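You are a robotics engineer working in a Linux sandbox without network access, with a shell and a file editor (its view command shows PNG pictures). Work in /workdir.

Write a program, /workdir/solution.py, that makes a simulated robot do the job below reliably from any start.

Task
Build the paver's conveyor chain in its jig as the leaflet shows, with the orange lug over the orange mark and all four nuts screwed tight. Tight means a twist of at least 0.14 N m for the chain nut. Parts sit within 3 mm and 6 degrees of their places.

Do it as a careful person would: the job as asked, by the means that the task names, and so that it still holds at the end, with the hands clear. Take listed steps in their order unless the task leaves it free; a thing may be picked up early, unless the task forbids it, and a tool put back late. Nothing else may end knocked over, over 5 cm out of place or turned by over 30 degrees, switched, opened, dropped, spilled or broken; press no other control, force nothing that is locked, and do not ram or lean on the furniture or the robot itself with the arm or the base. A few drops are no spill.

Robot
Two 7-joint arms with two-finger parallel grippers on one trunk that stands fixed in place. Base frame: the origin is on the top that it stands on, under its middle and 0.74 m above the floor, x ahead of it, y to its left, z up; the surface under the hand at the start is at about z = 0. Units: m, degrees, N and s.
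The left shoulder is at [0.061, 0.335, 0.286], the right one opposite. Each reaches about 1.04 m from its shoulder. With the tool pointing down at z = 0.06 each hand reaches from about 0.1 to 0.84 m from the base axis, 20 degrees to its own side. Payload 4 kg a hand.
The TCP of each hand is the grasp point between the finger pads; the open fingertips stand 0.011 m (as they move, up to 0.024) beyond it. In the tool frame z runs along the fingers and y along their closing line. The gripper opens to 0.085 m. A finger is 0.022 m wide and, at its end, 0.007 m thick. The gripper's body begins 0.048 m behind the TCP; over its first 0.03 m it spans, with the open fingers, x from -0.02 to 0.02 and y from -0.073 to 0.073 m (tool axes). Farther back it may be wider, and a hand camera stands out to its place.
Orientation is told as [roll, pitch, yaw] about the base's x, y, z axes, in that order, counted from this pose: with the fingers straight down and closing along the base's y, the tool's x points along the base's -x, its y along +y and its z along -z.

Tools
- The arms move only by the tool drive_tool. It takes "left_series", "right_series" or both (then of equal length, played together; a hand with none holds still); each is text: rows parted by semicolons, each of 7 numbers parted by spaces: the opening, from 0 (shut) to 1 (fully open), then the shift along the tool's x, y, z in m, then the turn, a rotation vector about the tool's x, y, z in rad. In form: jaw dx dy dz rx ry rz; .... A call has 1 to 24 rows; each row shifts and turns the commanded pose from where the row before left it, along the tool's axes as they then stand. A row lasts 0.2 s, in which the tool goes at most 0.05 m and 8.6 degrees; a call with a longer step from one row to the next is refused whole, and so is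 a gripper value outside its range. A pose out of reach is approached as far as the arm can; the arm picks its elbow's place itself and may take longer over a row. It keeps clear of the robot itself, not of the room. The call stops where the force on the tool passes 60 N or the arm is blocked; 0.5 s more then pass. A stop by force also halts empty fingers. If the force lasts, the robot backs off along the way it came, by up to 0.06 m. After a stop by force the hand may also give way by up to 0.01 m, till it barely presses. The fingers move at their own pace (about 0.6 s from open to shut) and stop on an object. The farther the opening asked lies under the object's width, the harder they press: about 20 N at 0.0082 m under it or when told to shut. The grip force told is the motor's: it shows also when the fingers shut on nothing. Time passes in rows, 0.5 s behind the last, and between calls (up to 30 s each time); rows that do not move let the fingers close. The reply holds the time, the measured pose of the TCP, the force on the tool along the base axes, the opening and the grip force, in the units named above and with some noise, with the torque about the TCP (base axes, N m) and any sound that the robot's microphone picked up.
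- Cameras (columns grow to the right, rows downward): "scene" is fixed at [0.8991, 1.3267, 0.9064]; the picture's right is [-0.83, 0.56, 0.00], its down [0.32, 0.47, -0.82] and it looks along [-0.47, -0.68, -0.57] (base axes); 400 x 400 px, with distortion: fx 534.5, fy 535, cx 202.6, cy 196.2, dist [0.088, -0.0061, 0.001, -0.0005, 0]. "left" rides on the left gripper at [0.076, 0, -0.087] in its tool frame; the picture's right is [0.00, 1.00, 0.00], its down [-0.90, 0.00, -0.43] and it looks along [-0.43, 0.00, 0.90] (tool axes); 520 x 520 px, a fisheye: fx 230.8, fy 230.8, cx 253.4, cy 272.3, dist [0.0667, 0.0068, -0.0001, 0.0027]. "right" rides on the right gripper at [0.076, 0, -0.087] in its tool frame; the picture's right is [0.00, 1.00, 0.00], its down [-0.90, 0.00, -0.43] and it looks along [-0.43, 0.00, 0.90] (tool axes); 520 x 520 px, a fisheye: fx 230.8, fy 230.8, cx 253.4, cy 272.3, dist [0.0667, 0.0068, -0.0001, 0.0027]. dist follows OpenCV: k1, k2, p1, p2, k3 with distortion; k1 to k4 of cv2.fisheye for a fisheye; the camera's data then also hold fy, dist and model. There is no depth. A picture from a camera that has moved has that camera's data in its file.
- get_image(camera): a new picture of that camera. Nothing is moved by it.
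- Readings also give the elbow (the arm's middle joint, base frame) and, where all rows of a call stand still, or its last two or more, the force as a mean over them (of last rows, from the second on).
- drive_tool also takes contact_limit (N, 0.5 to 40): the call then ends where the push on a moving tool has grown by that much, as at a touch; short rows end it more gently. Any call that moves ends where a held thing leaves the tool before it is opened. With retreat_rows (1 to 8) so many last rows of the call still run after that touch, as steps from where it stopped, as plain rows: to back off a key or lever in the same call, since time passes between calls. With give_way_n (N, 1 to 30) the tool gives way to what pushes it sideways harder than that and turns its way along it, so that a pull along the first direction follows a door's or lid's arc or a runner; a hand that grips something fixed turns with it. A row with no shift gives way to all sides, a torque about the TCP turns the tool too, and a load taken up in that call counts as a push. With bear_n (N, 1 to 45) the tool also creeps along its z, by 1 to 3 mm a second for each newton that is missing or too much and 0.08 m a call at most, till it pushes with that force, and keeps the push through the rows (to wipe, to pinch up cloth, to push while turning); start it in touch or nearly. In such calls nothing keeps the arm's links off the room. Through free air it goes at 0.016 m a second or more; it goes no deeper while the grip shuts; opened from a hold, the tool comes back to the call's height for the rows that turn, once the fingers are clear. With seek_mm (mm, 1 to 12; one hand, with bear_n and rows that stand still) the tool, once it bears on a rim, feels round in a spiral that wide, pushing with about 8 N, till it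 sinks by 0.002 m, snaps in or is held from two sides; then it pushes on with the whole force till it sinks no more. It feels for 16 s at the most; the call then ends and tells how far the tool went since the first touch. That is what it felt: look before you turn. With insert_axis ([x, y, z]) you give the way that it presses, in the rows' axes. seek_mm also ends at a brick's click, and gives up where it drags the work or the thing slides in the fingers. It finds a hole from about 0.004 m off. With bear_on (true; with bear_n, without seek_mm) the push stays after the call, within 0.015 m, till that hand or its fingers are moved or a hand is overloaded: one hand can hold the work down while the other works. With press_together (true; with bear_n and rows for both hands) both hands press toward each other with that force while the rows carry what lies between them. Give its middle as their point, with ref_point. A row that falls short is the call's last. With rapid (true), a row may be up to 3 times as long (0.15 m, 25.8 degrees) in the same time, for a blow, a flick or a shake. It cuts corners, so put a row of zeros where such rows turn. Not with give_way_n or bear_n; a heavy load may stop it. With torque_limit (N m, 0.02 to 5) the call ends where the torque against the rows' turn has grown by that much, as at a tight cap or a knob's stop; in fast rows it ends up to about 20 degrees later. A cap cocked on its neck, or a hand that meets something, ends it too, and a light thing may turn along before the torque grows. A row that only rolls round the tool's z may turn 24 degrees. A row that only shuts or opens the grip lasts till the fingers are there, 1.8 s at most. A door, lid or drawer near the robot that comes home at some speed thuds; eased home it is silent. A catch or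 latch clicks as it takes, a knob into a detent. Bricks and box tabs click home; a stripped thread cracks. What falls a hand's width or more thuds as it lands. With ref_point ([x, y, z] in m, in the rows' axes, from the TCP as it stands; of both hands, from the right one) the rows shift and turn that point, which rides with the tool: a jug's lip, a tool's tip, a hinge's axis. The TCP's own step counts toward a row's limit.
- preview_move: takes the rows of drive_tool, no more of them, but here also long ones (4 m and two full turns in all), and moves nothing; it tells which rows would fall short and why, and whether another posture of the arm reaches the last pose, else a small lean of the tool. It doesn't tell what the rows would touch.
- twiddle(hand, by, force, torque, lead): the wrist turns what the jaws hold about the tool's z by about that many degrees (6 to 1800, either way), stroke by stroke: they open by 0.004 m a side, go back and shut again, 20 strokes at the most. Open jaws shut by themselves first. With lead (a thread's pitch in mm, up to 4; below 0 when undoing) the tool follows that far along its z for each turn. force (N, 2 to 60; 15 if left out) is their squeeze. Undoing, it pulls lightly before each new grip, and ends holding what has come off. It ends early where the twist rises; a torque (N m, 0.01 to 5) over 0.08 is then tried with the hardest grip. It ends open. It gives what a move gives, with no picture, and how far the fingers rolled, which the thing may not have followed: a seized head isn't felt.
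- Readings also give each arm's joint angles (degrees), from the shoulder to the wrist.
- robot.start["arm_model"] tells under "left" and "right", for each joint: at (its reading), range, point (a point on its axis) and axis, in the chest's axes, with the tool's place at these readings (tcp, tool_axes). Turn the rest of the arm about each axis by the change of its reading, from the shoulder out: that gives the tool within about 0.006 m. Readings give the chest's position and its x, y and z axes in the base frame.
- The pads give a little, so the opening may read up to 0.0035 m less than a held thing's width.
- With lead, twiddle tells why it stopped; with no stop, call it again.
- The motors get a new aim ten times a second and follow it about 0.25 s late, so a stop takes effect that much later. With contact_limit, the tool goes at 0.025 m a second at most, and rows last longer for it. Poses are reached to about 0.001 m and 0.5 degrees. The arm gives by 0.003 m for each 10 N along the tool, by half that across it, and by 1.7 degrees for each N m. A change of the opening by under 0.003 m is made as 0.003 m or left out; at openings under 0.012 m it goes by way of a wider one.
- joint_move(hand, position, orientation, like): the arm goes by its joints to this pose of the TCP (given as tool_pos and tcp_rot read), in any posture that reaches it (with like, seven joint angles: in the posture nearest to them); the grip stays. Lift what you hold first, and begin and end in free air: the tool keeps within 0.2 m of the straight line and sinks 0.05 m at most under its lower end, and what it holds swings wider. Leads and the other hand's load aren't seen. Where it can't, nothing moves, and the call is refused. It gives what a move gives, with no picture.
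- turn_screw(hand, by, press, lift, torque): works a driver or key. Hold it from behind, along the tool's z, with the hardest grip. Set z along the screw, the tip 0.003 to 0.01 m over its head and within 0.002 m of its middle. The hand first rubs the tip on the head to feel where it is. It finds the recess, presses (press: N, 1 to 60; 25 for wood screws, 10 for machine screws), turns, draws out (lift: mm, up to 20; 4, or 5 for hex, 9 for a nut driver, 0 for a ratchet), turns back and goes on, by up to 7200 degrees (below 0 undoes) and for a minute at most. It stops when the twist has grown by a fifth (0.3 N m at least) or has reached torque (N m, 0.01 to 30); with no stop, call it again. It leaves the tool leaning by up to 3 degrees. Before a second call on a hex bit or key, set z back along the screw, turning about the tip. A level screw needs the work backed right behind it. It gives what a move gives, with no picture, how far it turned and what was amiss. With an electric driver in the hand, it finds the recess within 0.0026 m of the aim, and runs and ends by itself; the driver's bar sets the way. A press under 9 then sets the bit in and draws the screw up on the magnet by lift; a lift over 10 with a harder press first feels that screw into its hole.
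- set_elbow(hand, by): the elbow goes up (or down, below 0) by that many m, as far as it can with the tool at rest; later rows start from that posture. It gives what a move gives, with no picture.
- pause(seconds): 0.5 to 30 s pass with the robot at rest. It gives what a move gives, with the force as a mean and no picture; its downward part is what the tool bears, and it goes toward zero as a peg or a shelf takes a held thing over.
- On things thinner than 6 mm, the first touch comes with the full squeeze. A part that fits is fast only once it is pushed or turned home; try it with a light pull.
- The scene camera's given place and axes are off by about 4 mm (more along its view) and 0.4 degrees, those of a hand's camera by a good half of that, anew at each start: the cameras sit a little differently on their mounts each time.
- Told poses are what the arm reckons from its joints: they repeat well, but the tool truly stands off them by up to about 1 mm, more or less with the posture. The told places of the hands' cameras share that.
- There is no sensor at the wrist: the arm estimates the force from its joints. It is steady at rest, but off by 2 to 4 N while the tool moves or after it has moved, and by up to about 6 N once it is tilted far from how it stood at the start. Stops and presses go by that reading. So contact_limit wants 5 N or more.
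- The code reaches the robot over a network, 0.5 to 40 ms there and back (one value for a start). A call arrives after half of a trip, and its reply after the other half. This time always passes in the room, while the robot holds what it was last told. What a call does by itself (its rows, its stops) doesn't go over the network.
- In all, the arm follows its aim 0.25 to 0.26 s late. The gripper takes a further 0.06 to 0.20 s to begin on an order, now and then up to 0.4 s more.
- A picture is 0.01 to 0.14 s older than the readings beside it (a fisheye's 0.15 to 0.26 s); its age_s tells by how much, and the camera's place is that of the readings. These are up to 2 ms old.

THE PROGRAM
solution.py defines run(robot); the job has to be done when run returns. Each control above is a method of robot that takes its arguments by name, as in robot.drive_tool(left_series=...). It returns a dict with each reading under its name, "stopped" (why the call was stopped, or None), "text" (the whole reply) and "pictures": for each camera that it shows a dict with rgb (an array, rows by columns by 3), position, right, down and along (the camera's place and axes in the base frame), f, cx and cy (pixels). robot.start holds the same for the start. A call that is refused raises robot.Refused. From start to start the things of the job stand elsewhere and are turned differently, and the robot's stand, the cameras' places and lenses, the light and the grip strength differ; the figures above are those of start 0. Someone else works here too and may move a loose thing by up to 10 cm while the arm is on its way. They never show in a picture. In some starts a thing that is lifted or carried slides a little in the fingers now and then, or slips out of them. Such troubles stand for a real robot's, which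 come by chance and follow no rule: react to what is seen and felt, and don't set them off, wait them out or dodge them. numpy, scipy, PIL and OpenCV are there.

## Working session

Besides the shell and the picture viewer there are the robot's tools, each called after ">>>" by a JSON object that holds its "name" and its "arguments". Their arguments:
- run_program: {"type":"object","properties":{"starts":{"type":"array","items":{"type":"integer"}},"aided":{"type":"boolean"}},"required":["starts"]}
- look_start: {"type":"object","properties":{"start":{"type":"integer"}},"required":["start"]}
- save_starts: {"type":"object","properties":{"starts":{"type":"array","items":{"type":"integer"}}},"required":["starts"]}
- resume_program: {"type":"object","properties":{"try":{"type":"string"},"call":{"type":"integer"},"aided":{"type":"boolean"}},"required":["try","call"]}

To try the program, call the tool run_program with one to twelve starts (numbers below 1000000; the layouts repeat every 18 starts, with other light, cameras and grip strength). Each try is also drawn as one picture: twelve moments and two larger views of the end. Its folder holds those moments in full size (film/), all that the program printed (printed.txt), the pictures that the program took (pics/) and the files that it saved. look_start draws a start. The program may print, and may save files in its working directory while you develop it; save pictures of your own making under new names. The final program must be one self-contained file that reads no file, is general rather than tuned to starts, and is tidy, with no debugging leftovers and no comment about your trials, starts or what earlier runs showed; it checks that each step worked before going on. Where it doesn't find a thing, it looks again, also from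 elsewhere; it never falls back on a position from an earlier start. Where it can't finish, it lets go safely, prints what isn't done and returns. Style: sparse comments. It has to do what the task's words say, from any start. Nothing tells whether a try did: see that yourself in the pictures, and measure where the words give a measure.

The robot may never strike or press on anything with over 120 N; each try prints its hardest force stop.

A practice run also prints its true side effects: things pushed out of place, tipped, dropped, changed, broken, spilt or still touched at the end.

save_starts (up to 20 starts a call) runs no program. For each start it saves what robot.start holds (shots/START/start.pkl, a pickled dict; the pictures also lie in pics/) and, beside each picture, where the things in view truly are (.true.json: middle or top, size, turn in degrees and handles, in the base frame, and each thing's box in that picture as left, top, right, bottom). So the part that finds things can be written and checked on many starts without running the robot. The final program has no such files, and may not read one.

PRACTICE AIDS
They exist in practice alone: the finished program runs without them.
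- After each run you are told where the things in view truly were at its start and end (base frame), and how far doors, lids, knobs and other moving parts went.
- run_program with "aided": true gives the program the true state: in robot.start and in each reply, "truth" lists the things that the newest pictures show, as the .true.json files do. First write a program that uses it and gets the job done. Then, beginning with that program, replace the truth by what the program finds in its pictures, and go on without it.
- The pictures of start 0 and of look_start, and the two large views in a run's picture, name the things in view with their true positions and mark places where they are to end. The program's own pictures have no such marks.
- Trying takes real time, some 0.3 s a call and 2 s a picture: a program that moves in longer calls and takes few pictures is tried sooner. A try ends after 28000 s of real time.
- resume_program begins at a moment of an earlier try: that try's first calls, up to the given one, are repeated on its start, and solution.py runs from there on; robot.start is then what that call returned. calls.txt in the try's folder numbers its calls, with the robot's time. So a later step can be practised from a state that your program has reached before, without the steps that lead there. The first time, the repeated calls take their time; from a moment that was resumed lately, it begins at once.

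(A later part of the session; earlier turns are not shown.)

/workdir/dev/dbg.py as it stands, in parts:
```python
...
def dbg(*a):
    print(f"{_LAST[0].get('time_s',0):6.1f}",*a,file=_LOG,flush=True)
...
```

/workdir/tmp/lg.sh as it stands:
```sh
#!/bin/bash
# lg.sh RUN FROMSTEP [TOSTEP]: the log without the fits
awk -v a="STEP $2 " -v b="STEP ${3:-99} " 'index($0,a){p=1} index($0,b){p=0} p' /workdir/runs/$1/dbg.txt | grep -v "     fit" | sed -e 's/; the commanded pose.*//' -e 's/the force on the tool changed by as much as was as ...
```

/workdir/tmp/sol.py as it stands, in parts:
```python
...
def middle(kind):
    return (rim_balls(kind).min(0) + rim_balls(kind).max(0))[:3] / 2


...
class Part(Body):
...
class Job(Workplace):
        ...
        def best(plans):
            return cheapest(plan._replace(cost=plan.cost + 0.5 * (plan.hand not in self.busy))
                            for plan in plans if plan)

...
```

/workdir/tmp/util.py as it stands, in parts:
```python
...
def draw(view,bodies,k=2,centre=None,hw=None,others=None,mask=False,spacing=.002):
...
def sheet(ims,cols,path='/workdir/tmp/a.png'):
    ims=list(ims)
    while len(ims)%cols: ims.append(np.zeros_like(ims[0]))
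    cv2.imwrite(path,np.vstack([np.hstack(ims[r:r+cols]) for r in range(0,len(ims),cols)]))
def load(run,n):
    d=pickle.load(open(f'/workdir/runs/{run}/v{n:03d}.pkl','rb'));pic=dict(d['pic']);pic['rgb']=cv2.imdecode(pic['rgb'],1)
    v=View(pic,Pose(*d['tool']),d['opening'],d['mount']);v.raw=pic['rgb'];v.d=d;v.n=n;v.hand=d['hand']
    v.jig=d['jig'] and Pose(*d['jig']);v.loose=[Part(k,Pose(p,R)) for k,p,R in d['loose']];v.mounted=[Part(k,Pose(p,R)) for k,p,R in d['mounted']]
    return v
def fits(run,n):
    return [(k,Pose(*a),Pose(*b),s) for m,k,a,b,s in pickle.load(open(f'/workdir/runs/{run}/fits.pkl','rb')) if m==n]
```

```bash
cd /workdir/runs && ../tmp/lg.sh 014_start41 16 | tail -150
```

```text
 585.7 STEP 16 nut 1.5 0.06 call 425
 585.7  plan left [614.28 340.42  -0.  ] tilt 0 cost 0.9 pitch 0 pinch 0 
 590.9   look 77 left [614.9 340.  113.2] w 33.3 call 429
 595.5     drive 6 z 26.3 miss [ 1.06 -0.2  -0.12] [-0.09  0.11  0.25] F [-2.2 -0.8 -0.8] w 33.3 
 596.6     jaws 0 w 18.7 29.1 F [-1.7 -0.6 -0.5]
 598.5     drive 3 z 116.1 miss [ 0.27 -0.18 -0.62] [-0.08  0.1  -0.28] F [-0.7 -0.7  0.4] w 18.7 
 602.4   look 78 left [373.6 254.3 115.6] w 18.7 call 436
 602.4    held [ 1.32 -0.67  0.15] [-0.11  0.3   0.28]
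 603.8     drive 2 z 116.0 miss [ 0.41  0.16 -0.32] [ 0.02 -0.   -0.1 ] F [-1.5 -1.6 -1.4] w 18.7 
 606.1     drive 8 z 92.5 miss [-0.39 -0.44  3.6 ] [ 0.01 -0.1   0.  ] F [-1.3 -2.6  0.5] w 18.7 STOP stopped in row 7 (left hand): touch
 667.5     twiddle 1800 [0.4171, 0.2835, 0.0914] [0.6, 0.3, -51.0] 0.0293 None | ['fingers rolled: 950.0', 'strokes: 6']
 737.9     twiddle 1800 [0.4167, 0.2826, 0.0869] [0.7, -0.8, -51.2] 0.0293 None | ['fingers rolled: 900.0', 'strokes: 6']
 775.6     twiddle 1800 [0.417, 0.2827, 0.0853] [-0.8, -0.9, 46.8] 0.0293 the twist at the wrist rose to the torque asked for | ['fingers rolled: 296.0', 'strokes: 4', 'stopped: the twist at
 776.5     jaws 0.037 w 37.2 0.0 F [-2.  -0.8 -0.3]
 777.4     drive 2 z 113.3 miss [-0.1   0.    1.13] [ 0.07 -0.07  0.1 ] F [-1.4 -1.4 -1.2] w 37.2 
 778.1   look 79 left [416.8 282.6 113.9] w 37.2 call 445
 778.1 STEP 17 nut 0.5 0.06 call 445
 778.1  plan left [399.02 571.38  -0.  ] tilt 0 cost 0.9 pitch 0 pinch 0 
 783.4   look 80 left [398.2 571.7 112.5] w 33.3 call 449
 788.0     drive 6 z 26.3 miss [ 0.21  0.13 -0.42] [-0.12  0.08  0.39] F [-2.  -1.1  1.9] w 33.3 
 789.1     jaws 0 w 18.7 28.7 F [-1.9 -0.8  2. ]
 790.3     drive 3 z 115.9 miss [-0.33  0.01  0.58] [-0.08 -0.03 -0.17] F [-0.1 -1.2 -0.4] w 18.7 
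 793.6   look 81 left [320.6 221.2 115.3] w 18.7 call 456
 793.6    held [ 0.81 -1.38  0.38] [-0.05 -0.26  0.43]
 795.2     drive 2 z 115.8 miss [ 0.28 -0.17 -0.89] [0.19 0.12 0.  ] F [-1.9 -0.4  0.1] w 18.7 
 797.3     drive 8 z 91.9 miss [0.18 0.23 3.67] [0.16 0.02 0.  ] F [-2.4 -0.4  1.9] w 18.7 STOP stopped in row 7 (left hand): touch
 859.6     twiddle 1800 [0.3731, 0.2378, 0.0909] [-1.0, -0.4, -65.2] 0.0293 None | ['fingers rolled: 950.0', 'strokes: 6']
 929.8     twiddle 1800 [0.3731, 0.2381, 0.087] [-1.3, 0.4, -65.3] 0.0293 None | ['fingers rolled: 900.0', 'strokes: 6']
 967.5     twiddle 1800 [0.3737, 0.2388, 0.0866] [0.4, 1.1, 31.8] 0.0293 the twist at the wrist rose to the torque asked for | ['fingers rolled: 296.0', 'strokes: 4', 'stopped: the twist at 
 968.5     jaws 0.037 w 37.2 0.1 F [-2.4 -0.9 -1. ]
 969.4     drive 2 z 113.1 miss [-0.5   0.1   0.65] [ 0.05 -0.08  0.  ] F [-0.5 -2.5  0.4] w 37.2 
 970.1   look 82 left [373.1 238.8 113.3] w 37.2 call 465
 970.1 STEP 18 nut -0.5 0.06 call 465
 970.1  plan left [372.58 386.07  -0.  ] tilt 0 cost 0.9 pitch 0 pinch 0 
 976.4   look 83 left [372.5 386.3 112.7] w 33.3 call 469
 981.0     drive 6 z 26.3 miss [ 0.21  0.25 -0.52] [-0.12  0.16 -0.09] F [ 0.  -0.8  0.3] w 33.3 
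 981.9     jaws 0 w 18.7 28.9 F [ 0.  -0.8  0.2]
 983.1     drive 3 z 115.8 miss [-0.33 -0.29  0.08] [-0.1   0.13 -0.08] F [-1.3  0.2 -0.7] w 18.7 
 986.4   look 84 left [273.3 190.4 115.2] w 18.7 call 476
 986.4    held [ 4.79 -0.15 -4.85] [-0.16 -0.66 -3.16]
 987.9     drive 2 z 115.6 miss [ 0.13 -0.29 -0.64] [ 0.23  0.05 -0.1 ] F [-2.6 -1.   0.2] w 18.7 
 990.2     drive 8 z 97.2 miss [0.03 0.31 2.73] [ 0.18 -0.04 -0.1 ] F [-1.5 -0.9  1.7] w 18.7 STOP stopped in row 8 (left hand): touch
1013.0     twiddle 1800 [0.331, 0.1923, 0.0979] [-0.5, 0.1, 100.0] 0.0 the grip shut on nothing | ['fingers rolled: 230.0', 'strokes: 2', 'stopped: the grip shut on nothing']
1014.1     jaws 0.033 w 32.8 0.1 F [-1.4  0.3 -1. ]
1015.0     drive 2 z 113.5 miss [-0.2   0.2  -0.02] [ 0.02 -0.1   0.  ] F [-2.4  0.6 -2.9] w 32.8 
1015.7   look 85 left [330.8 192.4 113.6] w 32.8 call 483
1015.7   TROUBLE in confirm : the nut is not seen in its place
1015.7  HUNT nut [331.  192.3  97.9]
1020.5   look 86 left [331.4 192.6 150. ] w 85.3 call 488
1024.6   look 87 left [331.3 192.9 150.2] w 85.3 call 492
1028.7   look 88 left [331.6 192.5 150.2] w 85.3 call 496
1028.7    stray nut [331.  192.3  97.9] [86, 87, 88] (array([364.73, 150.49,   3.14]), 'tilt 36', 'score 0.95')
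1028.7  plan left [526.63 278.97   0.  ] tilt 0 cost 0.9 pitch 0 pinch 0 
1036.3   look 89 left [527.1 279.5 113.7] w 32.8 call 500
1040.8     drive 6 z 26.3 miss [0.2  0.44 0.38] [0.14 0.02 0.18] F [-1.3  0.   0.8] w 32.8 
1041.9     jaws 0 w 18.7 29.4 F [-1.3  0.1  0.8]
1043.0     drive 3 z 116.6 miss [-0.12  0.41  0.28] [0.05 0.08 0.17] F [-0.5 -0.3  0.6] w 18.7 
1045.7   look 90 left [273.8 190.9 116.2] w 18.7 call 507
1045.7    held [ 2.84 -0.39 -3.85] [ 0.01 -5.62 -1.25]
1045.7   TROUBLE in mount : the nut can't be fitted as it is held
1053.8     drive 6 z 29.8 miss [-0.5   0.09  0.1 ] [-0.05 -0.18  0.05] F [-1.8  0.8  0.6] w 18.7 
1054.9     jaws 0.033 w 33.3 0.1 F [-1.8  0.8  0.8]
1056.2     drive 3 z 114.0 miss [0.35 0.28 0.26] [-0.04 -0.27  0.04] F [-2.4 -0.6  1. ] w 33.3 
1056.2  PUT DOWN nut [590.72 329.48   0.  ]
1056.2  plan left [590.72 329.48   0.  ] tilt 0 cost 0.9 pitch 0 pinch 0 
1057.8   look 91 left [590.6 330.2 113.4] w 33.3 call 516
1062.3     drive 6 z 26.3 miss [-0.34 -0.17  0.38] [ 0.2  -0.1   0.09] F [ 0.  -1.7  0.6] w 33.3 
1063.5     jaws 0 w 18.7 28.9 F [ 0.1 -1.7  0.6]
1064.7     drive 3 z 116.6 miss [ 0.09 -0.06  0.57] [0.08 0.11 0.08] F [-2.5 -0.5  0.5] w 18.7 
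1068.0   look 92 left [273.6 190.6 116.7] w 18.7 call 523
1068.0    held [-2.85 -0.24 -0.36] [0.19 0.2  2.24]
1069.5     drive 2 z 116.6 miss [-0.37 -0.12  0.07] [-0.13 -0.04  0.1 ] F [-1.2 -0.4  0. ] w 18.7 
1071.6     drive 8 z 92.1 miss [-0.57 -0.12  4.75] [-0.04 -0.09 -0.  ] F [-0.1 -2.7  1.4] w 18.7 STOP stopped in row 6 (left hand): touch
1133.9     twiddle 1800 [0.3273, 0.1935, 0.0928] [0.7, 0.0, -80.2] 0.0293 None | ['fingers rolled: 950.0', 'strokes: 6']
1203.7     twiddle 1800 [0.3273, 0.1931, 0.0887] [0.1, -0.6, -80.0] 0.0293 None | ['fingers rolled: 900.0', 'strokes: 6']
1241.4     twiddle 1800 [0.3268, 0.1937, 0.0873] [-0.8, -0.6, 17.8] 0.0293 the twist at the wrist rose to the torque asked for | ['fingers rolled: 296.0', 'strokes: 4', 'stopped: the twist a
1242.3     jaws 0.037 w 37.2 0.2 F [-2.2 -0.8 -0.6]
1243.2     drive 2 z 113.2 miss [-0.1   0.2   0.77] [ 0.03 -0.1   0.  ] F [-2.2 -0.7 -1.3] w 37.2 
1243.9   look 93 left [326.6 193.8 113.5] w 37.2 call 532
1243.9 STEP 19 nut -1.5 0.06 call 532
1243.9  plan left [364.73 150.49   3.14] tilt 36 cost 4.6 pitch 30 pinch 0 STAGING
1251.3   look 94 left [377.7 147.2 118.6] w 33.3 call 537
1256.0     drive 6 z 29.2 miss [ 0.04 -0.19  0.02] [-0.26  0.01 -0.1 ] F [-1.6 -0.3  1.8] w 33.3 
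1257.1     jaws 0 w 18.7 28.4 F [-2.  -0.1  1.3]
1258.3     drive 3 z 121.6 miss [ 0.34 -0.06  0.3 ] [ 0.09  0.09 -0.09] F [-0.5 -1.2 -0.8] w 18.7 
1268.5     drive 6 z 28.2 miss [ 0.04  0.19 -0.76] [ 0.11  0.25 -0.09] F [-1.8  0.4  0.1] w 18.7 
1269.4     jaws 0.033 w 33.3 0.1 F [-1.8  0.4  0.2]
1270.5     drive 3 z 114.7 miss [-0.66 -0.03  0.03] [-0.11  0.23 -0.18] F [-1.2 -0.9  0.5] w 33.3 
1270.5  PUT DOWN nut [406.36 145.79   0.  ]
1270.5  plan left [406.36 145.79   0.  ] tilt 0 cost 0.9 pitch 0 pinch 0 
1274.9   look 95 left [406.1 146.3 112.7] w 33.3 call 551
1279.5     drive 6 z 26.3 miss [-0.19  0.58 -0.12] [-0.22  0.01 -0.1 ] F [-2.6 -1.3  2.4] w 33.3 
1280.6     jaws 0 w 18.7 28.7 F [-2.6 -1.   2.5]
1281.8     drive 3 z 116.3 miss [ 0.03 -0.27  0.27] [-0.2   0.01 -0.09] F [-2.2 -1.   0.5] w 18.7 
1285.4   look 96 left [229.3 159.5 116. ] w 18.7 call 558
1285.4    held [-0.19 -0.07 -0.01] [-0.23 -0.41  0.48]
1286.8     drive 2 z 116.3 miss [ 0.18  0.23 -0.15] [ 0.24  0.2  -0.  ] F [-3.  -2.7  1.1] w 18.7 
1288.9     drive 8 z 92.4 miss [-0.32  0.13  3.72] [ 0.17  0.13 -0.  ] F [-2.3  0.3  1.8] w 18.7 STOP stopped in row 6 (left hand): touch
1350.9     twiddle 1800 [0.2835, 0.1479, 0.0914] [-1.0, -0.1, -95.0] 0.0293 None | ['fingers rolled: 950.0', 'strokes: 6']
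1420.7     twiddle 1800 [0.2831, 0.1487, 0.088] [-0.4, 0.4, -95.2] 0.0293 None | ['fingers rolled: 900.0', 'strokes: 6']
1458.3     twiddle 1800 [0.2832, 0.1478, 0.0867] [0.7, 0.8, 1.7] 0.0293 the twist at the wrist rose to the torque asked for | ['fingers rolled: 321.0', 'strokes: 4', 'stopped: the twist at t
1459.2     jaws 0.037 w 37.2 0.1 F [-1.2 -2.3 -1.2]
1460.1     drive 2 z 113.2 miss [ 0.2   0.3  -0.12] [0. 0. 0.] F [-2.5 -1.1 -1.5] w 37.2 
1460.8   look 97 left [283.3 147.9 112.8] w 37.2 call 567
1460.8   TROUBLE in confirm : the nut is not seen in its place
1460.8  HUNT nut [283.2 147.8  86.7]
1464.9   look 98 left [283.4 147.8 150. ] w 85.3 call 572
1469.0   look 99 left [283.  147.7 149.9] w 85.3 call 576
1473.2   look 100 left [283.6 147.8 149.8] w 85.3 call 580
1473.2    stray nut [283.2 147.8  86.7] [98, 99, 100] (array([237.15, 300.29,  16.43]), 'tilt 61', 'score 0.98')
1473.2  plan right [237.15 300.29  16.43] tilt 61 cost 7.8 pitch 80 pinch 0 STAGING
1490.4   look 101 right [233.4 307.7 118.8] w 33.5 call 586
1490.4   TROUBLE in fetch : the nut has moved
1490.4  HUNT nut [237.15 300.29  16.43]
1493.2   look 102 right [237.1 300.5 150.7] w 85.3 call 590
1497.4   look 103 right [236.3 300.7 150.6] w 85.3 call 594
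1503.7   look 104 right [236.3 300.4 150.7] w 85.3 call 599
1503.7    stray nut [237.15 300.29  16.43] [102, 103, 104] (array([281.97, 147.15,  58.19]), 'tilt 3', 'score 0.97')
1503.7  plan right [281.97 147.15  58.19] tilt 3 cost 4.5 pitch 10 pinch 0 STAGING
1512.0   look 105 right [280.9 146.9 114.6] w 33.3 call 603
1514.2     drive 4 z 86.2 miss [-0.82  0.3  -0.25] [ 0.12  0.13 -0.15] F [-0.6  0.6  1.6] w 33.3 
1515.0     jaws 0 w 20.8 28.9 F [ 0.1 -0.8  1.1]
1590.8     twiddle -1800 [0.2813, 0.1467, 0.0944] [-3.3, -5.5, 90.9] 0.0312 None | ['fingers rolled: -940.0', 'strokes: 6']
1635.5     twiddle -1800 [0.2802, 0.1473, 0.1014] [4.6, 5.0, -79.0] 0.03 it turns too hard, or the strokes slip, at about 0.04 N m | ['fingers rolled: -233.0', 'strokes: 4', 'stopped: it tur
1636.6     jaws 0 w 0.0 23.3 F [-1.4  0.1  0.1]
1637.8     drive 2 z 119.7 miss [-0.1   0.5   0.08] [0. 0. 0.] F [-0.9  1.2 -0.1] w 0.0 
1637.8   TROUBLE in fetch : the nut is not in the fingers
1639.0     jaws 0.033 w 32.8 0.1 F [-1.1  1.1 -0.1]
1639.0  HUNT nut [280.1 147.8 119.8]
1643.8   look 106 right [279.9 147.9 149.5] w 85.3 call 615
1647.9   look 107 right [279.8 147.8 149.5] w 85.3 call 619
1653.5   look 108 right [280.2 147.5 149.9] w 85.3 call 624
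1653.5    stray nut [280.1 147.8 119.8] [106, 107, 108] (array([100.16, 180.23,  16.8 ]), 'tilt 63', 'score 0.93')
1653.5  plan right [100.16 180.23  16.8 ] tilt 63 cost 6.4 pitch 70 pinch 0 STAGING
1662.3   look 109 right [ 90.  188.7 115.5] w 33.3 call 628
1666.4     drive 5 z 40.1 miss [ 0.14 -0.09  0.24] [ 0.08 -0.1  -0.22] F [0.1 0.6 1.5] w 33.3 
1667.5     jaws 0 w 0.0 22.1 F [-0.1  0.8  1.5]
1667.5   TROUBLE in fetch : the nut is not in the fingers
1668.6     jaws 0.033 w 32.8 0.1 F [-0.2  1.   1.4]
1669.9     drive 3 z 115.7 miss [0.43 0.02 0.1 ] [ 0.14 -0.16 -0.22] F [ 0.2  0.8 -0.4] w 32.8 
1669.9  HUNT nut [ 89.4 186.6  40.3]
1671.9   look 110 right [ 89.8 186.7 150.1] w 85.3 call 636
1671.9     preview right hand would fall short: row 11, 12, 13, 14 (row 11: the arm would meet the other arm; short by 0.0 m and 5.0 degrees; no clear posture reaches th
1671.9     NO WAY right [0.09 0.19 0.15] [  0.52  86.74   0.15 180.     0.    -0.  ]
1675.9   look 111 right [124.7 151.4 169.5] w 85.3 call 641
1681.5   look 112 right [ 89.3 187.2 149.7] w 85.3 call 646
1681.5    stray nut [ 89.4 186.6  40.3] [110, 111, 112] (array([-33.53,  18.24,  21.94]), 'tilt 55', 'score 1.15')
1681.5   TROUBLE in choose : no nut can be taken as it lies
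1681.5   TROUBLE in step : the nut would not go on
1709.0 END real 4400
```

```bash
cd /workdir/tmp && cat > held.py <<'EOF'
from util import *
import sys
ims=[]
for a in sys.argv[1:]:
    run,n=a.split(':');v=load(run,int(n));F=[f for f in fits(run,int(n))]
    kind=F[0][0];first=F[0];best=first
    for f in F[1:17]:
        if f[0]==kind and f[3]>max(first[3]+.1,best[3]):best=f
    c=first[1](middle(kind));hw=45 if kind=='nut' else 100;k=150/hw
    ims.append(np.vstack([draw(v,[],k,c,hw),draw(v,[Part(kind,first[2])],k,c,hw),draw(v,[Part(kind,best[2])],k,c,hw)]));print(a,round(first[3],2),round(best[3],2))
sheet(ims,len(ims))
EOF
../tmp/lg.sh 014_start44 16 | grep -B1 "held \[" | cut -c1-100 | head -50; python held.py 014_start41:84 014_start41:90 014_start41:92 014_start41:96 014_start37:90
```

```text
 584.6   look 74 left [370.3 252.6 115.8] w 18.9 call 420
 584.6    held [-0.18  0.09 -0.13] [-0.09  0.68 -0.39]
--
 776.0   look 77 left [318.7 221.4 115.5] w 18.9 call 440
 776.0    held [0.04 0.26 0.51] [ 0.27 -0.05  0.86]
--
 968.4   look 80 left [272.5 188.9 116.4] w 18.9 call 460
 968.4    held [ 3.73  0.85 -4.23] [ 1.48 -7.26  0.81]
--
 994.3   look 82 left [273.6 189.1 115.6] w 18.9 call 476
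 994.3    held [-2.68  0.65  0.25] [0.17 0.19 0.67]
--
1188.6   look 85 left [228.5 159.2 116. ] w 18.9 call 497
1188.6    held [ 2.85  0.99 -3.59] [-0.25 -6.15  0.16]
--
1213.0   look 87 left [229.1 158.7 116. ] w 18.9 call 513
1213.0    held [-1.07  0.92 -3.05] [ 0.29 -6.75  0.86]
--
1235.9   look 89 left [228.8 159.6 116. ] w 18.9 call 529
1235.9    held [-0.86  0.91 -2.07] [ 0.18 -6.7   0.37]
--
1261.8   look 91 left [228.2 158.4 115.9] w 18.9 call 545
1261.8    held [ 2.84  1.03 -4.01] [-0.   -6.31  0.4 ]
--
1284.9   look 93 left [228.1 159.2 116.1] w 18.9 call 561
1284.9    held [-0.72  0.88 -3.38] [ 0.22 -7.26  0.58]
--
1310.0   look 95 left [228.8 158.9 115.4] w 19.2 call 577
1310.0    held [-0.83  0.91 -3.3 ] [-0.07 -6.76  0.74]
--
1334.3   look 97 left [228.4 159.4 115.6] w 18.9 call 593
1334.3    held [-0.74  1.16 -3.66] [ 1.1  -6.4   0.64]
--
1359.7   look 99 left [229.3 158.5 116.7] w 18.9 call 609
1359.7    held [-1.42  1.3  -1.3 ] [ 0.69 -7.03  0.91]
--
1383.1   look 101 left [229.  159.4 116.6] w 18.9 call 625
1383.1    held [ 2.09  1.09 -3.52] [-0.85 -6.23  0.48]
--
1406.0   look 103 left [229.6 159.2 116.4] w 18.9 call 641
1406.0    held [-1.34  0.93 -2.55] [ 0.04 -6.58  0.1 ]
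--
1429.9   look 105 left [229.4 159.1 116.1] w 19.2 call 657
1429.9    held [-0.91  1.07 -4.43] [-0.45 -7.76  1.32]
--
1454.8   look 107 left [228.1 159.  115.5] w 18.9 call 673
1454.8    held [-2.99  0.86 -0.31] [-0.09  0.65  0.07]
014_start41:84 0.65 0.83
014_start41:90 0.68 0.79
014_start41:92 0.76 0.76
014_start41:96 0.78 0.78
014_start37:90 0.78 0.89
```

View /workdir/tmp/a.png

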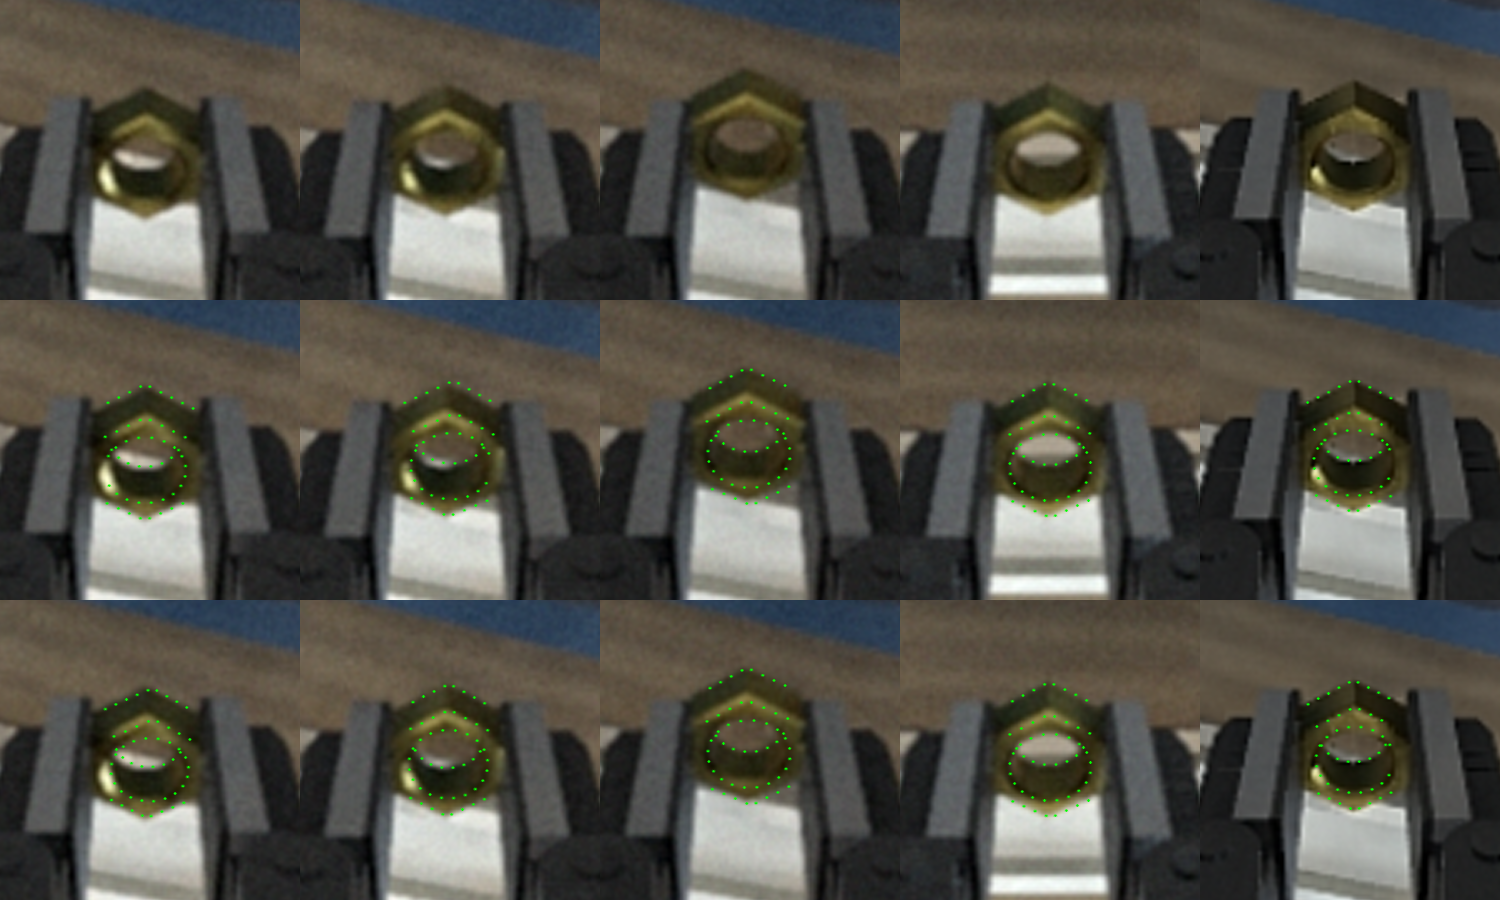

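```bash
cd /workdir/runs && cat > ../tmp/heldstat.py <<'EOF'
import sys,re,glob,numpy as np
for d in sorted(glob.glob(f'/workdir/runs/{sys.argv[1]}_*')):
    for l in open(d+'/dbg.txt'):
        if 'STEP' in l:kind=' '.join(l.split()[2:-3])
        if '  look' in l:n=l.split()[2:4]
        if '   held' in l:
            x=np.array([float(t) for t in re.findall(r'-?\d+\.\d*(?:e[-+]\d+)?',l.split('held')[1])])
            if (abs(x[:3]).max()>1.5 or abs(x[3:5]).max()>2) and ('nut' not in kind or len(sys.argv)>2):print(d[-7:],kind,n,x)
EOF
python ../tmp/heldstat.py 014; ../tmp/lg.sh 014_start42 2 5 | head -120
```

```text
start36 1 pin link -1 ['23', 'left'] [ 0.49  1.62 -1.29  0.52 -0.1   0.26]
start36 3 bushed link 2 ['29', 'left'] [-1.63 -1.18  0.16  0.05 -0.24 -0.45]
start36 6 roller 1.5 ['42', 'left'] [-1.8  -1.36  0.47 -0.05  0.73  0.17]
start36 7 roller 0.5 ['45', 'left'] [-1.97 -1.03  0.67  0.22  0.78 -0.24]
start36 10 roller -2.5 ['54', 'right'] [ 1.84 -0.63 -0.6  -0.15  0.01  0.22]
start36 11 inner bar 2 ['57', 'left'] [-2.08 -1.02  0.55  0.19 -0.01 -0.14]
start36 12 inner bar 0 ['60', 'left'] [-1.69 -1.6   0.2   0.13 -0.15 -0.33]
start36 13 inner bar -2 ['63', 'right'] [ 0.1  -0.5  -1.63 -0.    0.53 -0.37]
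start37 1 pin link -1 ['34', 'left'] [-0.07 -0.65 -5.62  0.68  0.03 -5.16]
start37 2 bushed link 0 ['37', 'left'] [ 0.41  1.51  0.43 -0.04 -0.13 -0.19]
start37 5 roller 2.5 ['46', 'left'] [ 1.63  1.25 -0.11  0.02  0.52  0.12]
start37 6 roller 1.5 ['49', 'left'] [ 1.75  1.26  0.12 -0.05  0.65 -0.19]
start37 11 inner bar 2 ['64', 'left'] [ 1.55  1.16  0.67  0.28  0.16 -0.08]
start37 12 inner bar 0 ['71', 'left'] [ 1.58  1.16  0.39  0.09  0.45 -0.22]
start38 1 pin link -1 ['24', 'left'] [ 1.04  0.42 -1.64  0.5  -0.07 -0.06]
start38 4 bushed link -2 ['33', 'left'] [ 2.55  0.33  0.62 -0.25  0.4   0.14]
start38 8 roller -0.5 ['45', 'left'] [-2.    0.21  0.21  0.16  0.46 -0.2 ]
start38 10 roller -2.5 ['51', 'left'] [ 3.38 -0.17  0.24  0.12 -0.51 -0.08]
start39 4 bushed link -2 ['32', 'left'] [-1.69  1.37  0.44  0.03  0.74 -0.08]
start39 10 roller -2.5 ['50', 'left'] [-0.36  1.63  0.5   0.07  0.91 -0.21]
start39 15 lug bar 1 ['70', 'left'] [-1.03  1.72 -1.21 -0.1   0.23 -0.41]
start41 1 pin link -1 ['24', 'left'] [ 0.21  2.13 -1.06  0.07 -0.18 -0.12]
start42 1 pin link -1 ['23', 'left'] [-0.53 -1.97 -2.33  0.48 -0.04  0.05]
start42 2 bushed link 0 ['27', 'left'] [  1.56   1.23   0.41   0.08 -12.19  -0.05]
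start42 2 bushed link 0 ['28', 'left'] [  2.43   1.64   1.39  -0.03 -23.71  -0.09]
start42 2 bushed link 0 ['38', 'left'] [-1.47  1.25  1.97 -0.25 -3.41 -0.23]
start42 2 bushed link 0 ['39', 'left'] [ -1.06   1.4    2.1   -0.38 -10.82  -0.38]
start42 2 bushed link 0 ['44', 'left'] [ 2.11  1.31  0.39 -0.13 -0.57 -0.1 ]
start42 2 bushed link 0 ['45', 'left'] [ 1.82  1.35  0.81 -0.3  -3.12 -0.25]
start42 2 bushed link 0 ['46', 'left'] [ 2.01  1.38  1.29 -0.29 -6.57 -0.42]
start42 2 bushed link 0 ['48', 'left'] [-2.01 -1.33  0.81 -0.05  0.26 -0.4 ]
start42 5 roller 2.5 ['58', 'left'] [3.52 1.56 1.49 0.06 0.57 0.04]
start42 6 roller 1.5 ['61', 'left'] [ 3.53  1.59  0.06 -0.1   0.08  0.03]
start42 7 roller 0.5 ['64', 'left'] [ 2.31  1.51 -0.58  0.13 -1.56  0.05]
start42 8 roller -0.5 ['67', 'left'] [ 1.88  1.48  0.31  0.24 -1.49  0.28]
start42 9 roller -1.5 ['70', 'left'] [ 4.01  1.15  0.32  0.01 -0.13 -0.04]
start42 10 roller -2.5 ['73', 'right'] [ 1.68  0.7  -1.62 -0.2  -1.18 -0.15]
start42 11 inner bar 2 ['76', 'left'] [ 2.74  1.49  0.19 -0.06 -0.07 -0.54]
start43 10 roller -2.5 ['50', 'left'] [ 1.8  -1.02  0.39  0.02 -1.1  -0.24]
start44 0 pin link 1 ['20', 'left'] [-1.59 -0.53 -0.24 -0.73  0.09  0.25]
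start44 1 pin link -1 ['23', 'left'] [-1.59 -0.19 -1.18 -0.11  0.32  0.19]
start44 2 bushed link 0 ['26', 'left'] [ 1.78 -0.85 -0.62 -0.2  -1.23 -0.21]
start44 4 bushed link -2 ['32', 'left'] [-2.6   0.84  1.15 -0.08  0.49 -0.23]
start44 6 roller 1.5 ['38', 'left'] [ 1.61 -1.    0.19  0.13  0.4  -0.09]
start44 8 roller -0.5 ['44', 'left'] [ 1.87 -0.81  0.83  0.15 -0.23 -0.25]
start44 9 roller -1.5 ['47', 'right'] [ 3.73  0.33  2.58 -0.06 -1.14 -0.1 ]
start44 13 inner bar -2 ['60', 'right'] [ 1.53  0.04  0.26 -0.19 -0.03 -0.05]
 143.6 STEP 2 bushed link 0 0.016 call 113
 143.6  plan left [340.19 419.86   0.  ] tilt 0 cost 0.8 pitch 0 pinch 0 
 148.2   look 25 left [341.1 419.2 111.1] w 50.3 call 117
 152.8     drive 6 z 24.5 miss [0.08 0.05 0.6 ] [0.25 0.19 0.07] F [ 2.4 -0.2  1. ] w 50.3 
 154.4     jaws 0 w 36.0 25.5 F [ 2.5 -1.3  1.4]
 155.7     drive 3 z 115.3 miss [-0.02  0.15  0.82] [ 0.17 -0.27  0.07] F [ 0.3 -0.1 -1.8] w 36.0 
 158.3   look 26 left [342.5 159.8 114.7] w 36.0 call 124
 158.3    held [0.62 1.32 0.09] [ 0.1  -0.51 -0.45]
 159.6     drive 2 z 115.0 miss [0.21 0.87 0.23] [-0.28 -0.14  0.04] F [ 0.5 -0.2 -2. ] w 36.0 
 162.1     drive 15 z 40.2 miss [ 0.71  0.27 54.54] [-0.15  0.01  0.04] F [-0.7  1.7 -3.6] w 36.0 STOP stopped in row 7 (left hand): touch
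 163.4     drive 2 z 114.5 miss [-0.3   0.3   0.38] [0. 0. 0.] F [ 2.   0.1 -2.2] w 36.0 
 164.3     drive 2 z 114.4 miss [-0.26 -0.72 -0.22] [ 0.2   0.09 -0.29] F [ 1.9  0.7 -0.4] w 36.0 
 165.0   look 27 left [341.8 159.8 114.5] w 36.0 call 131
 165.0    held [1.56 1.23 0.41] [  0.08 -12.19  -0.05]
 166.3     drive 2 z 114.4 miss [-0.07 -0.46  0.12] [0.02 0.01 0.03] F [-0.9  0.1 -2.4] w 36.0 
 168.7     drive 15 z 39.8 miss [ 0.03  0.44 54.42] [ 0.02  0.01 -0.07] F [-0.2  2.5 -1.8] w 36.0 STOP stopped in row 7 (left hand): touch
 170.1     drive 2 z 115.5 miss [ 0.   -0.6  -0.01] [0. 0. 0.] F [ 0.6  0.1 -3.3] w 36.0 
 171.1     drive 2 z 115.5 miss [-0.33 -0.38  0.39] [ 0.09 -0.06  0.31] F [ 1.9  2.  -1.7] w 36.0 
 171.8   look 28 left [339.  157.2 115.9] w 36.0 call 138
 171.8    held [2.43 1.64 1.39] [ -0.03 -23.71  -0.09]
 171.8   TROUBLE in mount : the bushed link can't be fitted as it is held
 176.2     drive 5 z 32.6 miss [ 0.46 -0.56 13.14] [ 0.21 -0.19  0.16] F [ 0.5  0.3 -2.2] w 36.0 STOP stopped in row 3 (left hand): touch
 177.1     jaws 0.05 w 49.6 0.0 F [ 0.8  0.  -0.3]
 178.2     drive 3 z 112.2 miss [-0.1   0.8   0.46] [-0.14 -0.   -0.02] F [0.6 0.8 1.2] w 49.6 
 178.2  PUT DOWN nut [149.4  341.76   0.  ]
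 178.2  HUNT bushed link [339.4 156.9  45.7]
 180.5   look 29 left [339.3 156.6 150.1] w 85.2 call 145
 184.6   look 30 left [339.5 156.9 150.3] w 85.2 call 149
 188.7   look 31 left [339.1 156.6 149.8] w 85.2 call 153
 188.7    stray bushed link [339.4 156.9  45.7] [29, 30, 31] (array([374.68, 130.19,   0.  ]), 'tilt 0', 'score 1.14')
 188.7    stray roller [339.4 156.9  45.7] [29, 30, 31] (array([406.27, 113.25,  -0.  ]), 'tilt 0', 'score 1.11')
 188.7  plan left [378.94 578.61   0.  ] tilt 0 cost 0.9 pitch 0 pinch 0 
 205.6   look 32 left [379.5 578.6 109.8] w 50.3 call 159
 210.2     drive 6 z 24.5 miss [ 0.15 -0.7  -1.1 ] [-0.34  0.13 -0.21] F [-0.2 -0.5  3.3] w 50.3 
 211.5     jaws 0 w 0.0 20.1 F [ 1.6 -1.4  2. ]
 211.5   TROUBLE in fetch : the bushed link is not in the fingers
 212.8     jaws 0.05 w 50.0 0.0 F [ 1.1 -0.8  0.4]
 213.9     drive 3 z 110.9 miss [-0.16 -0.74 -0.59] [-0.19  0.04 -0.09] F [ 1.2  1.5 -1. ] w 50.0 
 213.9  HUNT bushed link [379.2 578.2  24.1]
 216.4   look 33 left [379.7 577.6 149.4] w 85.2 call 167
 220.5   look 34 left [380.  577.5 149.1] w 85.2 call 171
 224.7   look 35 left [379.4 578.  149.3] w 85.2 call 175
 224.7    stray bushed link [379.2 578.2  24.1] [33, 34, 35] (array([388.87, 513.64,  -0.  ]), 'tilt 0', 'score 1.17')
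 224.7  plan left [388.87 513.64  -0.  ] tilt 0 cost 0.9 pitch 0 pinch 0 
 234.0   look 36 left [389.4 513.1 109.3] w 50.0 call 179
 238.6     drive 6 z 24.5 miss [ 0.09 -0.27 -1.1 ] [-0.1  -0.03 -0.1 ] F [ 0.5 -0.7  1. ] w 50.0 
 239.5     jaws 0 w 36.0 25.8 F [ 1.1 -0.6  1. ]
 240.8     drive 3 z 114.3 miss [-0.02 -0.24 -0.98] [-0.09 -0.02 -0.09] F [ 0.4  1.1 -4.8] w 36.0 
 243.8   look 37 left [342.1 158.5 113.5] w 36.0 call 186
 243.8    held [-1.45  1.38  1.27] [-0.02  0.14 -0.04]
 245.1     drive 2 z 114.2 miss [ 0.1   0.06 -0.7 ] [-0.04  0.34 -0.07] F [-0.3  0.4 -1.2] w 36.0 
 247.2     drive 15 z 38.9 miss [ 1.1  -0.24 58.69] [-0.17  0.05  0.13] F [ 0.3  0.8 -2.7] w 36.0 STOP stopped in row 6 (left hand): touch
 248.4     drive 2 z 114.3 miss [-0.8   0.5  -0.13] [ 0.   -0.14 -0.1 ] F [ 0.   0.1 -3.3] w 36.0 
 249.3     drive 2 z 114.3 miss [-1.11 -0.4  -0.7 ] [ 0.26 -0.22 -0.29] F [ 0.3  2.  -1.4] w 36.0 
 250.0   look 38 left [338.9 159.  113.9] w 36.0 call 193
 250.0    held [-1.47  1.25  1.97] [-0.25 -3.41 -0.23]
 251.3     drive 2 z 114.0 miss [0.62 0.81 0.47] [0.1  0.26 0.04] F [ 0.   0.1 -2. ] w 36.0 
 253.6     drive 15 z 38.4 miss [ 0.22  0.21 58.18] [0.1  0.26 0.34] F [ 1.4  0.  -0.7] w 36.0 STOP stopped in row 7 (left hand): touch
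 254.8     drive 2 z 114.7 miss [-0.5   0.    0.89] [-0.   0.  -0.1] F [ 1.8 -0.6 -3.6] w 36.0 
 255.8     drive 2 z 114.7 miss [-0.83 -0.8  -0.53] [-0.03 -0.17 -0.3 ] F [ 1.   2.2 -3.8] w 36.0 
 256.5   look 39 left [338.5 157.3 114.3] w 36.0 call 200
 256.5    held [-1.06  1.4   2.1 ] [ -0.38 -10.82  -0.38]
 256.5   TROUBLE in mount : the bushed link can't be fitted as it is held
 260.9     drive 6 z 28.2 miss [ 0.01  0.42 16.49] [-0.05 -0.01 -0.07] F [-0.1  1.  -1.2] w 36.4 STOP stopped in row 3 (left hand): touch
 261.8     jaws 0.05 w 50.0 0.0 F [ 0.6  1.2 -0.3]
 262.9     drive 3 z 111.5 miss [-0.2   0.2   0.38] [-0.07 -0.07 -0.01] F [ 1.2  0.4 -1.4] w 50.0 
 262.9  PUT DOWN roller [406.27 113.25  -0.  ]
 262.9  HUNT bushed link [338.7 157.9  44.7]
 265.0   look 40 left [339.2 157.2 149.9] w 84.8 call 207
 269.1   look 41 left [338.8 157.3 149.5] w 84.8 call 211
 273.2   look 42 left [338.9 157.6 149.6] w 84.8 call 215
 273.2    stray bushed link [338.7 157.9  44.7] [40, 41, 42] (array([352.66, 148.48,   9.98]), 'tilt 12', 'score 0.96')
 273.2  plan left [352.66 148.48   9.98] tilt 12 cost 2.7 pitch 10 pinch 0 
 278.3     drive 3 z 117.6 miss [ 0.62 -0.5  -0.44] [-0.07 -0.05 -0.08] F [0.1 0.3 0.2] w 50.0 
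 279.0   look 43 left [355.5 143.1 117.2] w 50.0 call 219
 283.5     drive 5 z 35.4 miss [ 0.21 -0.98  0.05] [-0.21 -0.03 -0.05] F [0.4 1.1 0.6] w 50.0 
 285.1     jaws 0 w 36.0 26.1 F [0.2 1.7 0.8]
 286.2     drive 3 z 119.2 miss [ 0.29 -0.09  0.28] [-0.12  0.03  0.07] F [-0.2  2.9 -1.8] w 36.0 
 292.1   look 44 left [342.1 159.4 115.9] w 36.0 call 226
 292.1    held [2.11 1.31 0.39] [-0.13 -0.57 -0.1 ]
 293.3     drive 2 z 115.8 miss [-0.09 -0.04  0.5 ] [ 0.04  0.01 -0.2 ] F [ 1.8 -0.5 -0.7] w 36.0 
 295.6     drive 15 z 41.5 miss [ 0.41 -0.24 56.9 ] [-0.03  0.22 -0.12] F [ 2.1 -0.5 -0.4] w 36.0 STOP stopped in row 7 (left hand): touch
 296.8     drive 2 z 115.9 miss [-0.4   0.2  -0.26] [ 0.07 -0.07 -0.  ] F [-0.1 -0.3 -3.3] w 36.0 
 297.8     drive 2 z 115.7 miss [ 0.12 -0.4   0.1 ] [ 0.2  -0.41  0.01] F [ 1.5 -0.2 -1.4] w 36.0 
 298.5   look 45 left [342.8 162.1 115.9] w 36.0 call 233
 298.5    held [1.82 1.35 0.81] [-0.3  -3.12 -0.25]
 299.9     drive 2 z 115.8 miss [ 0.05  0.46 -0.27] [-0.01  0.16 -0.12] F [-0.3 -0.4 -1.2] w 36.0 
 303.1     drive 15 z 41.3 miss [-0.85  0.86 40.23] [ 0.13  0.17 -0.43] F [ 0.8  0.6 -1.1] w 36.0 STOP stopped in row 10 (left hand): touch
 304.9     drive 2 z 115.5 miss [-0.2  -0.7   0.14] [-0.06 -0.35  0.44] F [ 1.7  0.2 -1.9] w 36.0 
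 305.9     drive 2 z 115.4 miss [ 1.06 -0.53  0.13] [-0.07 -0.19  0.19] F [ 0.3  2.7 -1.7] w 36.0 
 306.6   look 46 left [342.9 160.9 114.9] w 36.0 call 240
 306.6    held [2.01 1.38 1.29] [-0.29 -6.57 -0.42]
 307.9     drive 2 z 115.3 miss [ 0.44 -0.48  0.21] [-0.03 -0.22  0.15] F [ 0.6 -1.9 -1.9] w 36.0 
 311.0     drive 15 z 40.0 miss [ 0.04  0.62 41.38] [ 0.17  0.14 -0.08] F [-0.3  2.1 -2.3] w 36.0 STOP stopped in row 9 (left hand): touch
 312.9     drive 2 z 115.1 miss [-0.4  -0.2  -0.26] [ 0.   -0.14  0.41] F [ 2.3  0.6 -4.1] w 36.0 
 312.9   TROUBLE in mount : the bushed link does not go on
 320.1     drive 6 z 24.5 miss [ 0.82 -1.31  0.83] [ 0.08 -0.1   0.22] F [-1.7  0.3  4. ] w 36.0 
 322.4     jaws 0.05 w 49.6 0.2 F [-0.3  2.2  1.5]
 323.5     drive 3 z 111.5 miss [-0.89  0.52 -0.47] [ 0.02 -0.21  0.27] F [ 1.4  0.4 -0.4] w 49.6 
 323.5  PUT DOWN bushed link [366.02 439.91   0.  ]
 323.5  plan left [366.02 439.91   0.  ] tilt 0 cost 1.4 pitch 0 pinch 0 
 325.1   look 47 left [366.1 440.2 110.3] w 49.6 call 252
 329.7     drive 6 z 24.5 miss [-0.23  0.04 -0.6 ] [-0.19  0.12  0.04] F [ 1.1 -1.6  0.9] w 49.6 
 331.3     jaws 0 w 36.0 25.2 F [ 1.6 -1.8  1.9]
 332.6     drive 3 z 114.3 miss [-0.9   0.54 -0.08] [-0.16  0.11  0.03] F [ 1.1 -0.8 -4.6] w 36.0 
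 338.0   look 48 left [360.2 266.  113.6] w 36.0 call 259
 338.0    held [-2.01 -1.33  0.81] [-0.05  0.26 -0.4 ]
 339.3     drive 2 z 114.1 miss [-0.34  0.17  0.16] [-0.08  0.15  0.19] F [ 1.3  1.3 -0.5] w 36.0 
 344.4     drive 15 z 40.1 miss [-0.44  0.97  0.73] [ 0.21  0.01 -0.01] F [2.6 3.3 1.3] w 36.0 
 345.7     jaws 0.05 w 49.6 0.1 F [1.2 0.5 0.5]
 346.8     drive 3 z 110.9 miss [-0.81 -0.01 -0.24] [-0.16 -0.07 -0.01] F [-0.3 -0.4 -0.8] w 49.6 
 347.5   look 49 left [349.7 214.7 110.4] w 49.6 call 265
 347.5 STEP 3 bushed link 2 0.016 call 265
 347.5  plan left [208.09 441.38   0.  ] tilt 0 cost 1.2 pitch 20 pinch 0 
 353.4   look 50 left [209.2 441.3 111.8] w 49.6 call 269
 358.0     drive 6 z 26.9 miss [-0.72 -0.39 -0.57] [-0.21 -0.03  0.19] F [ 0.5 -0.5 -0.1] w 49.6 
 359.6     jaws 0 w 36.0 25.9 F [ 1.2 -0.6  1.6]
 360.9     drive 3 z 116.6 miss [-0.06  0.25 -0.29] [-0.12  0.03 -0.26] F [ 2.1  1.5 -3.5] w 36.0 
 365.2   look 51 left [430.5 252.3 116.3] w 36.0 call 276
 365.2    held [-0.46  1.32  0.82] [-0.11  0.31 -0.26]
```

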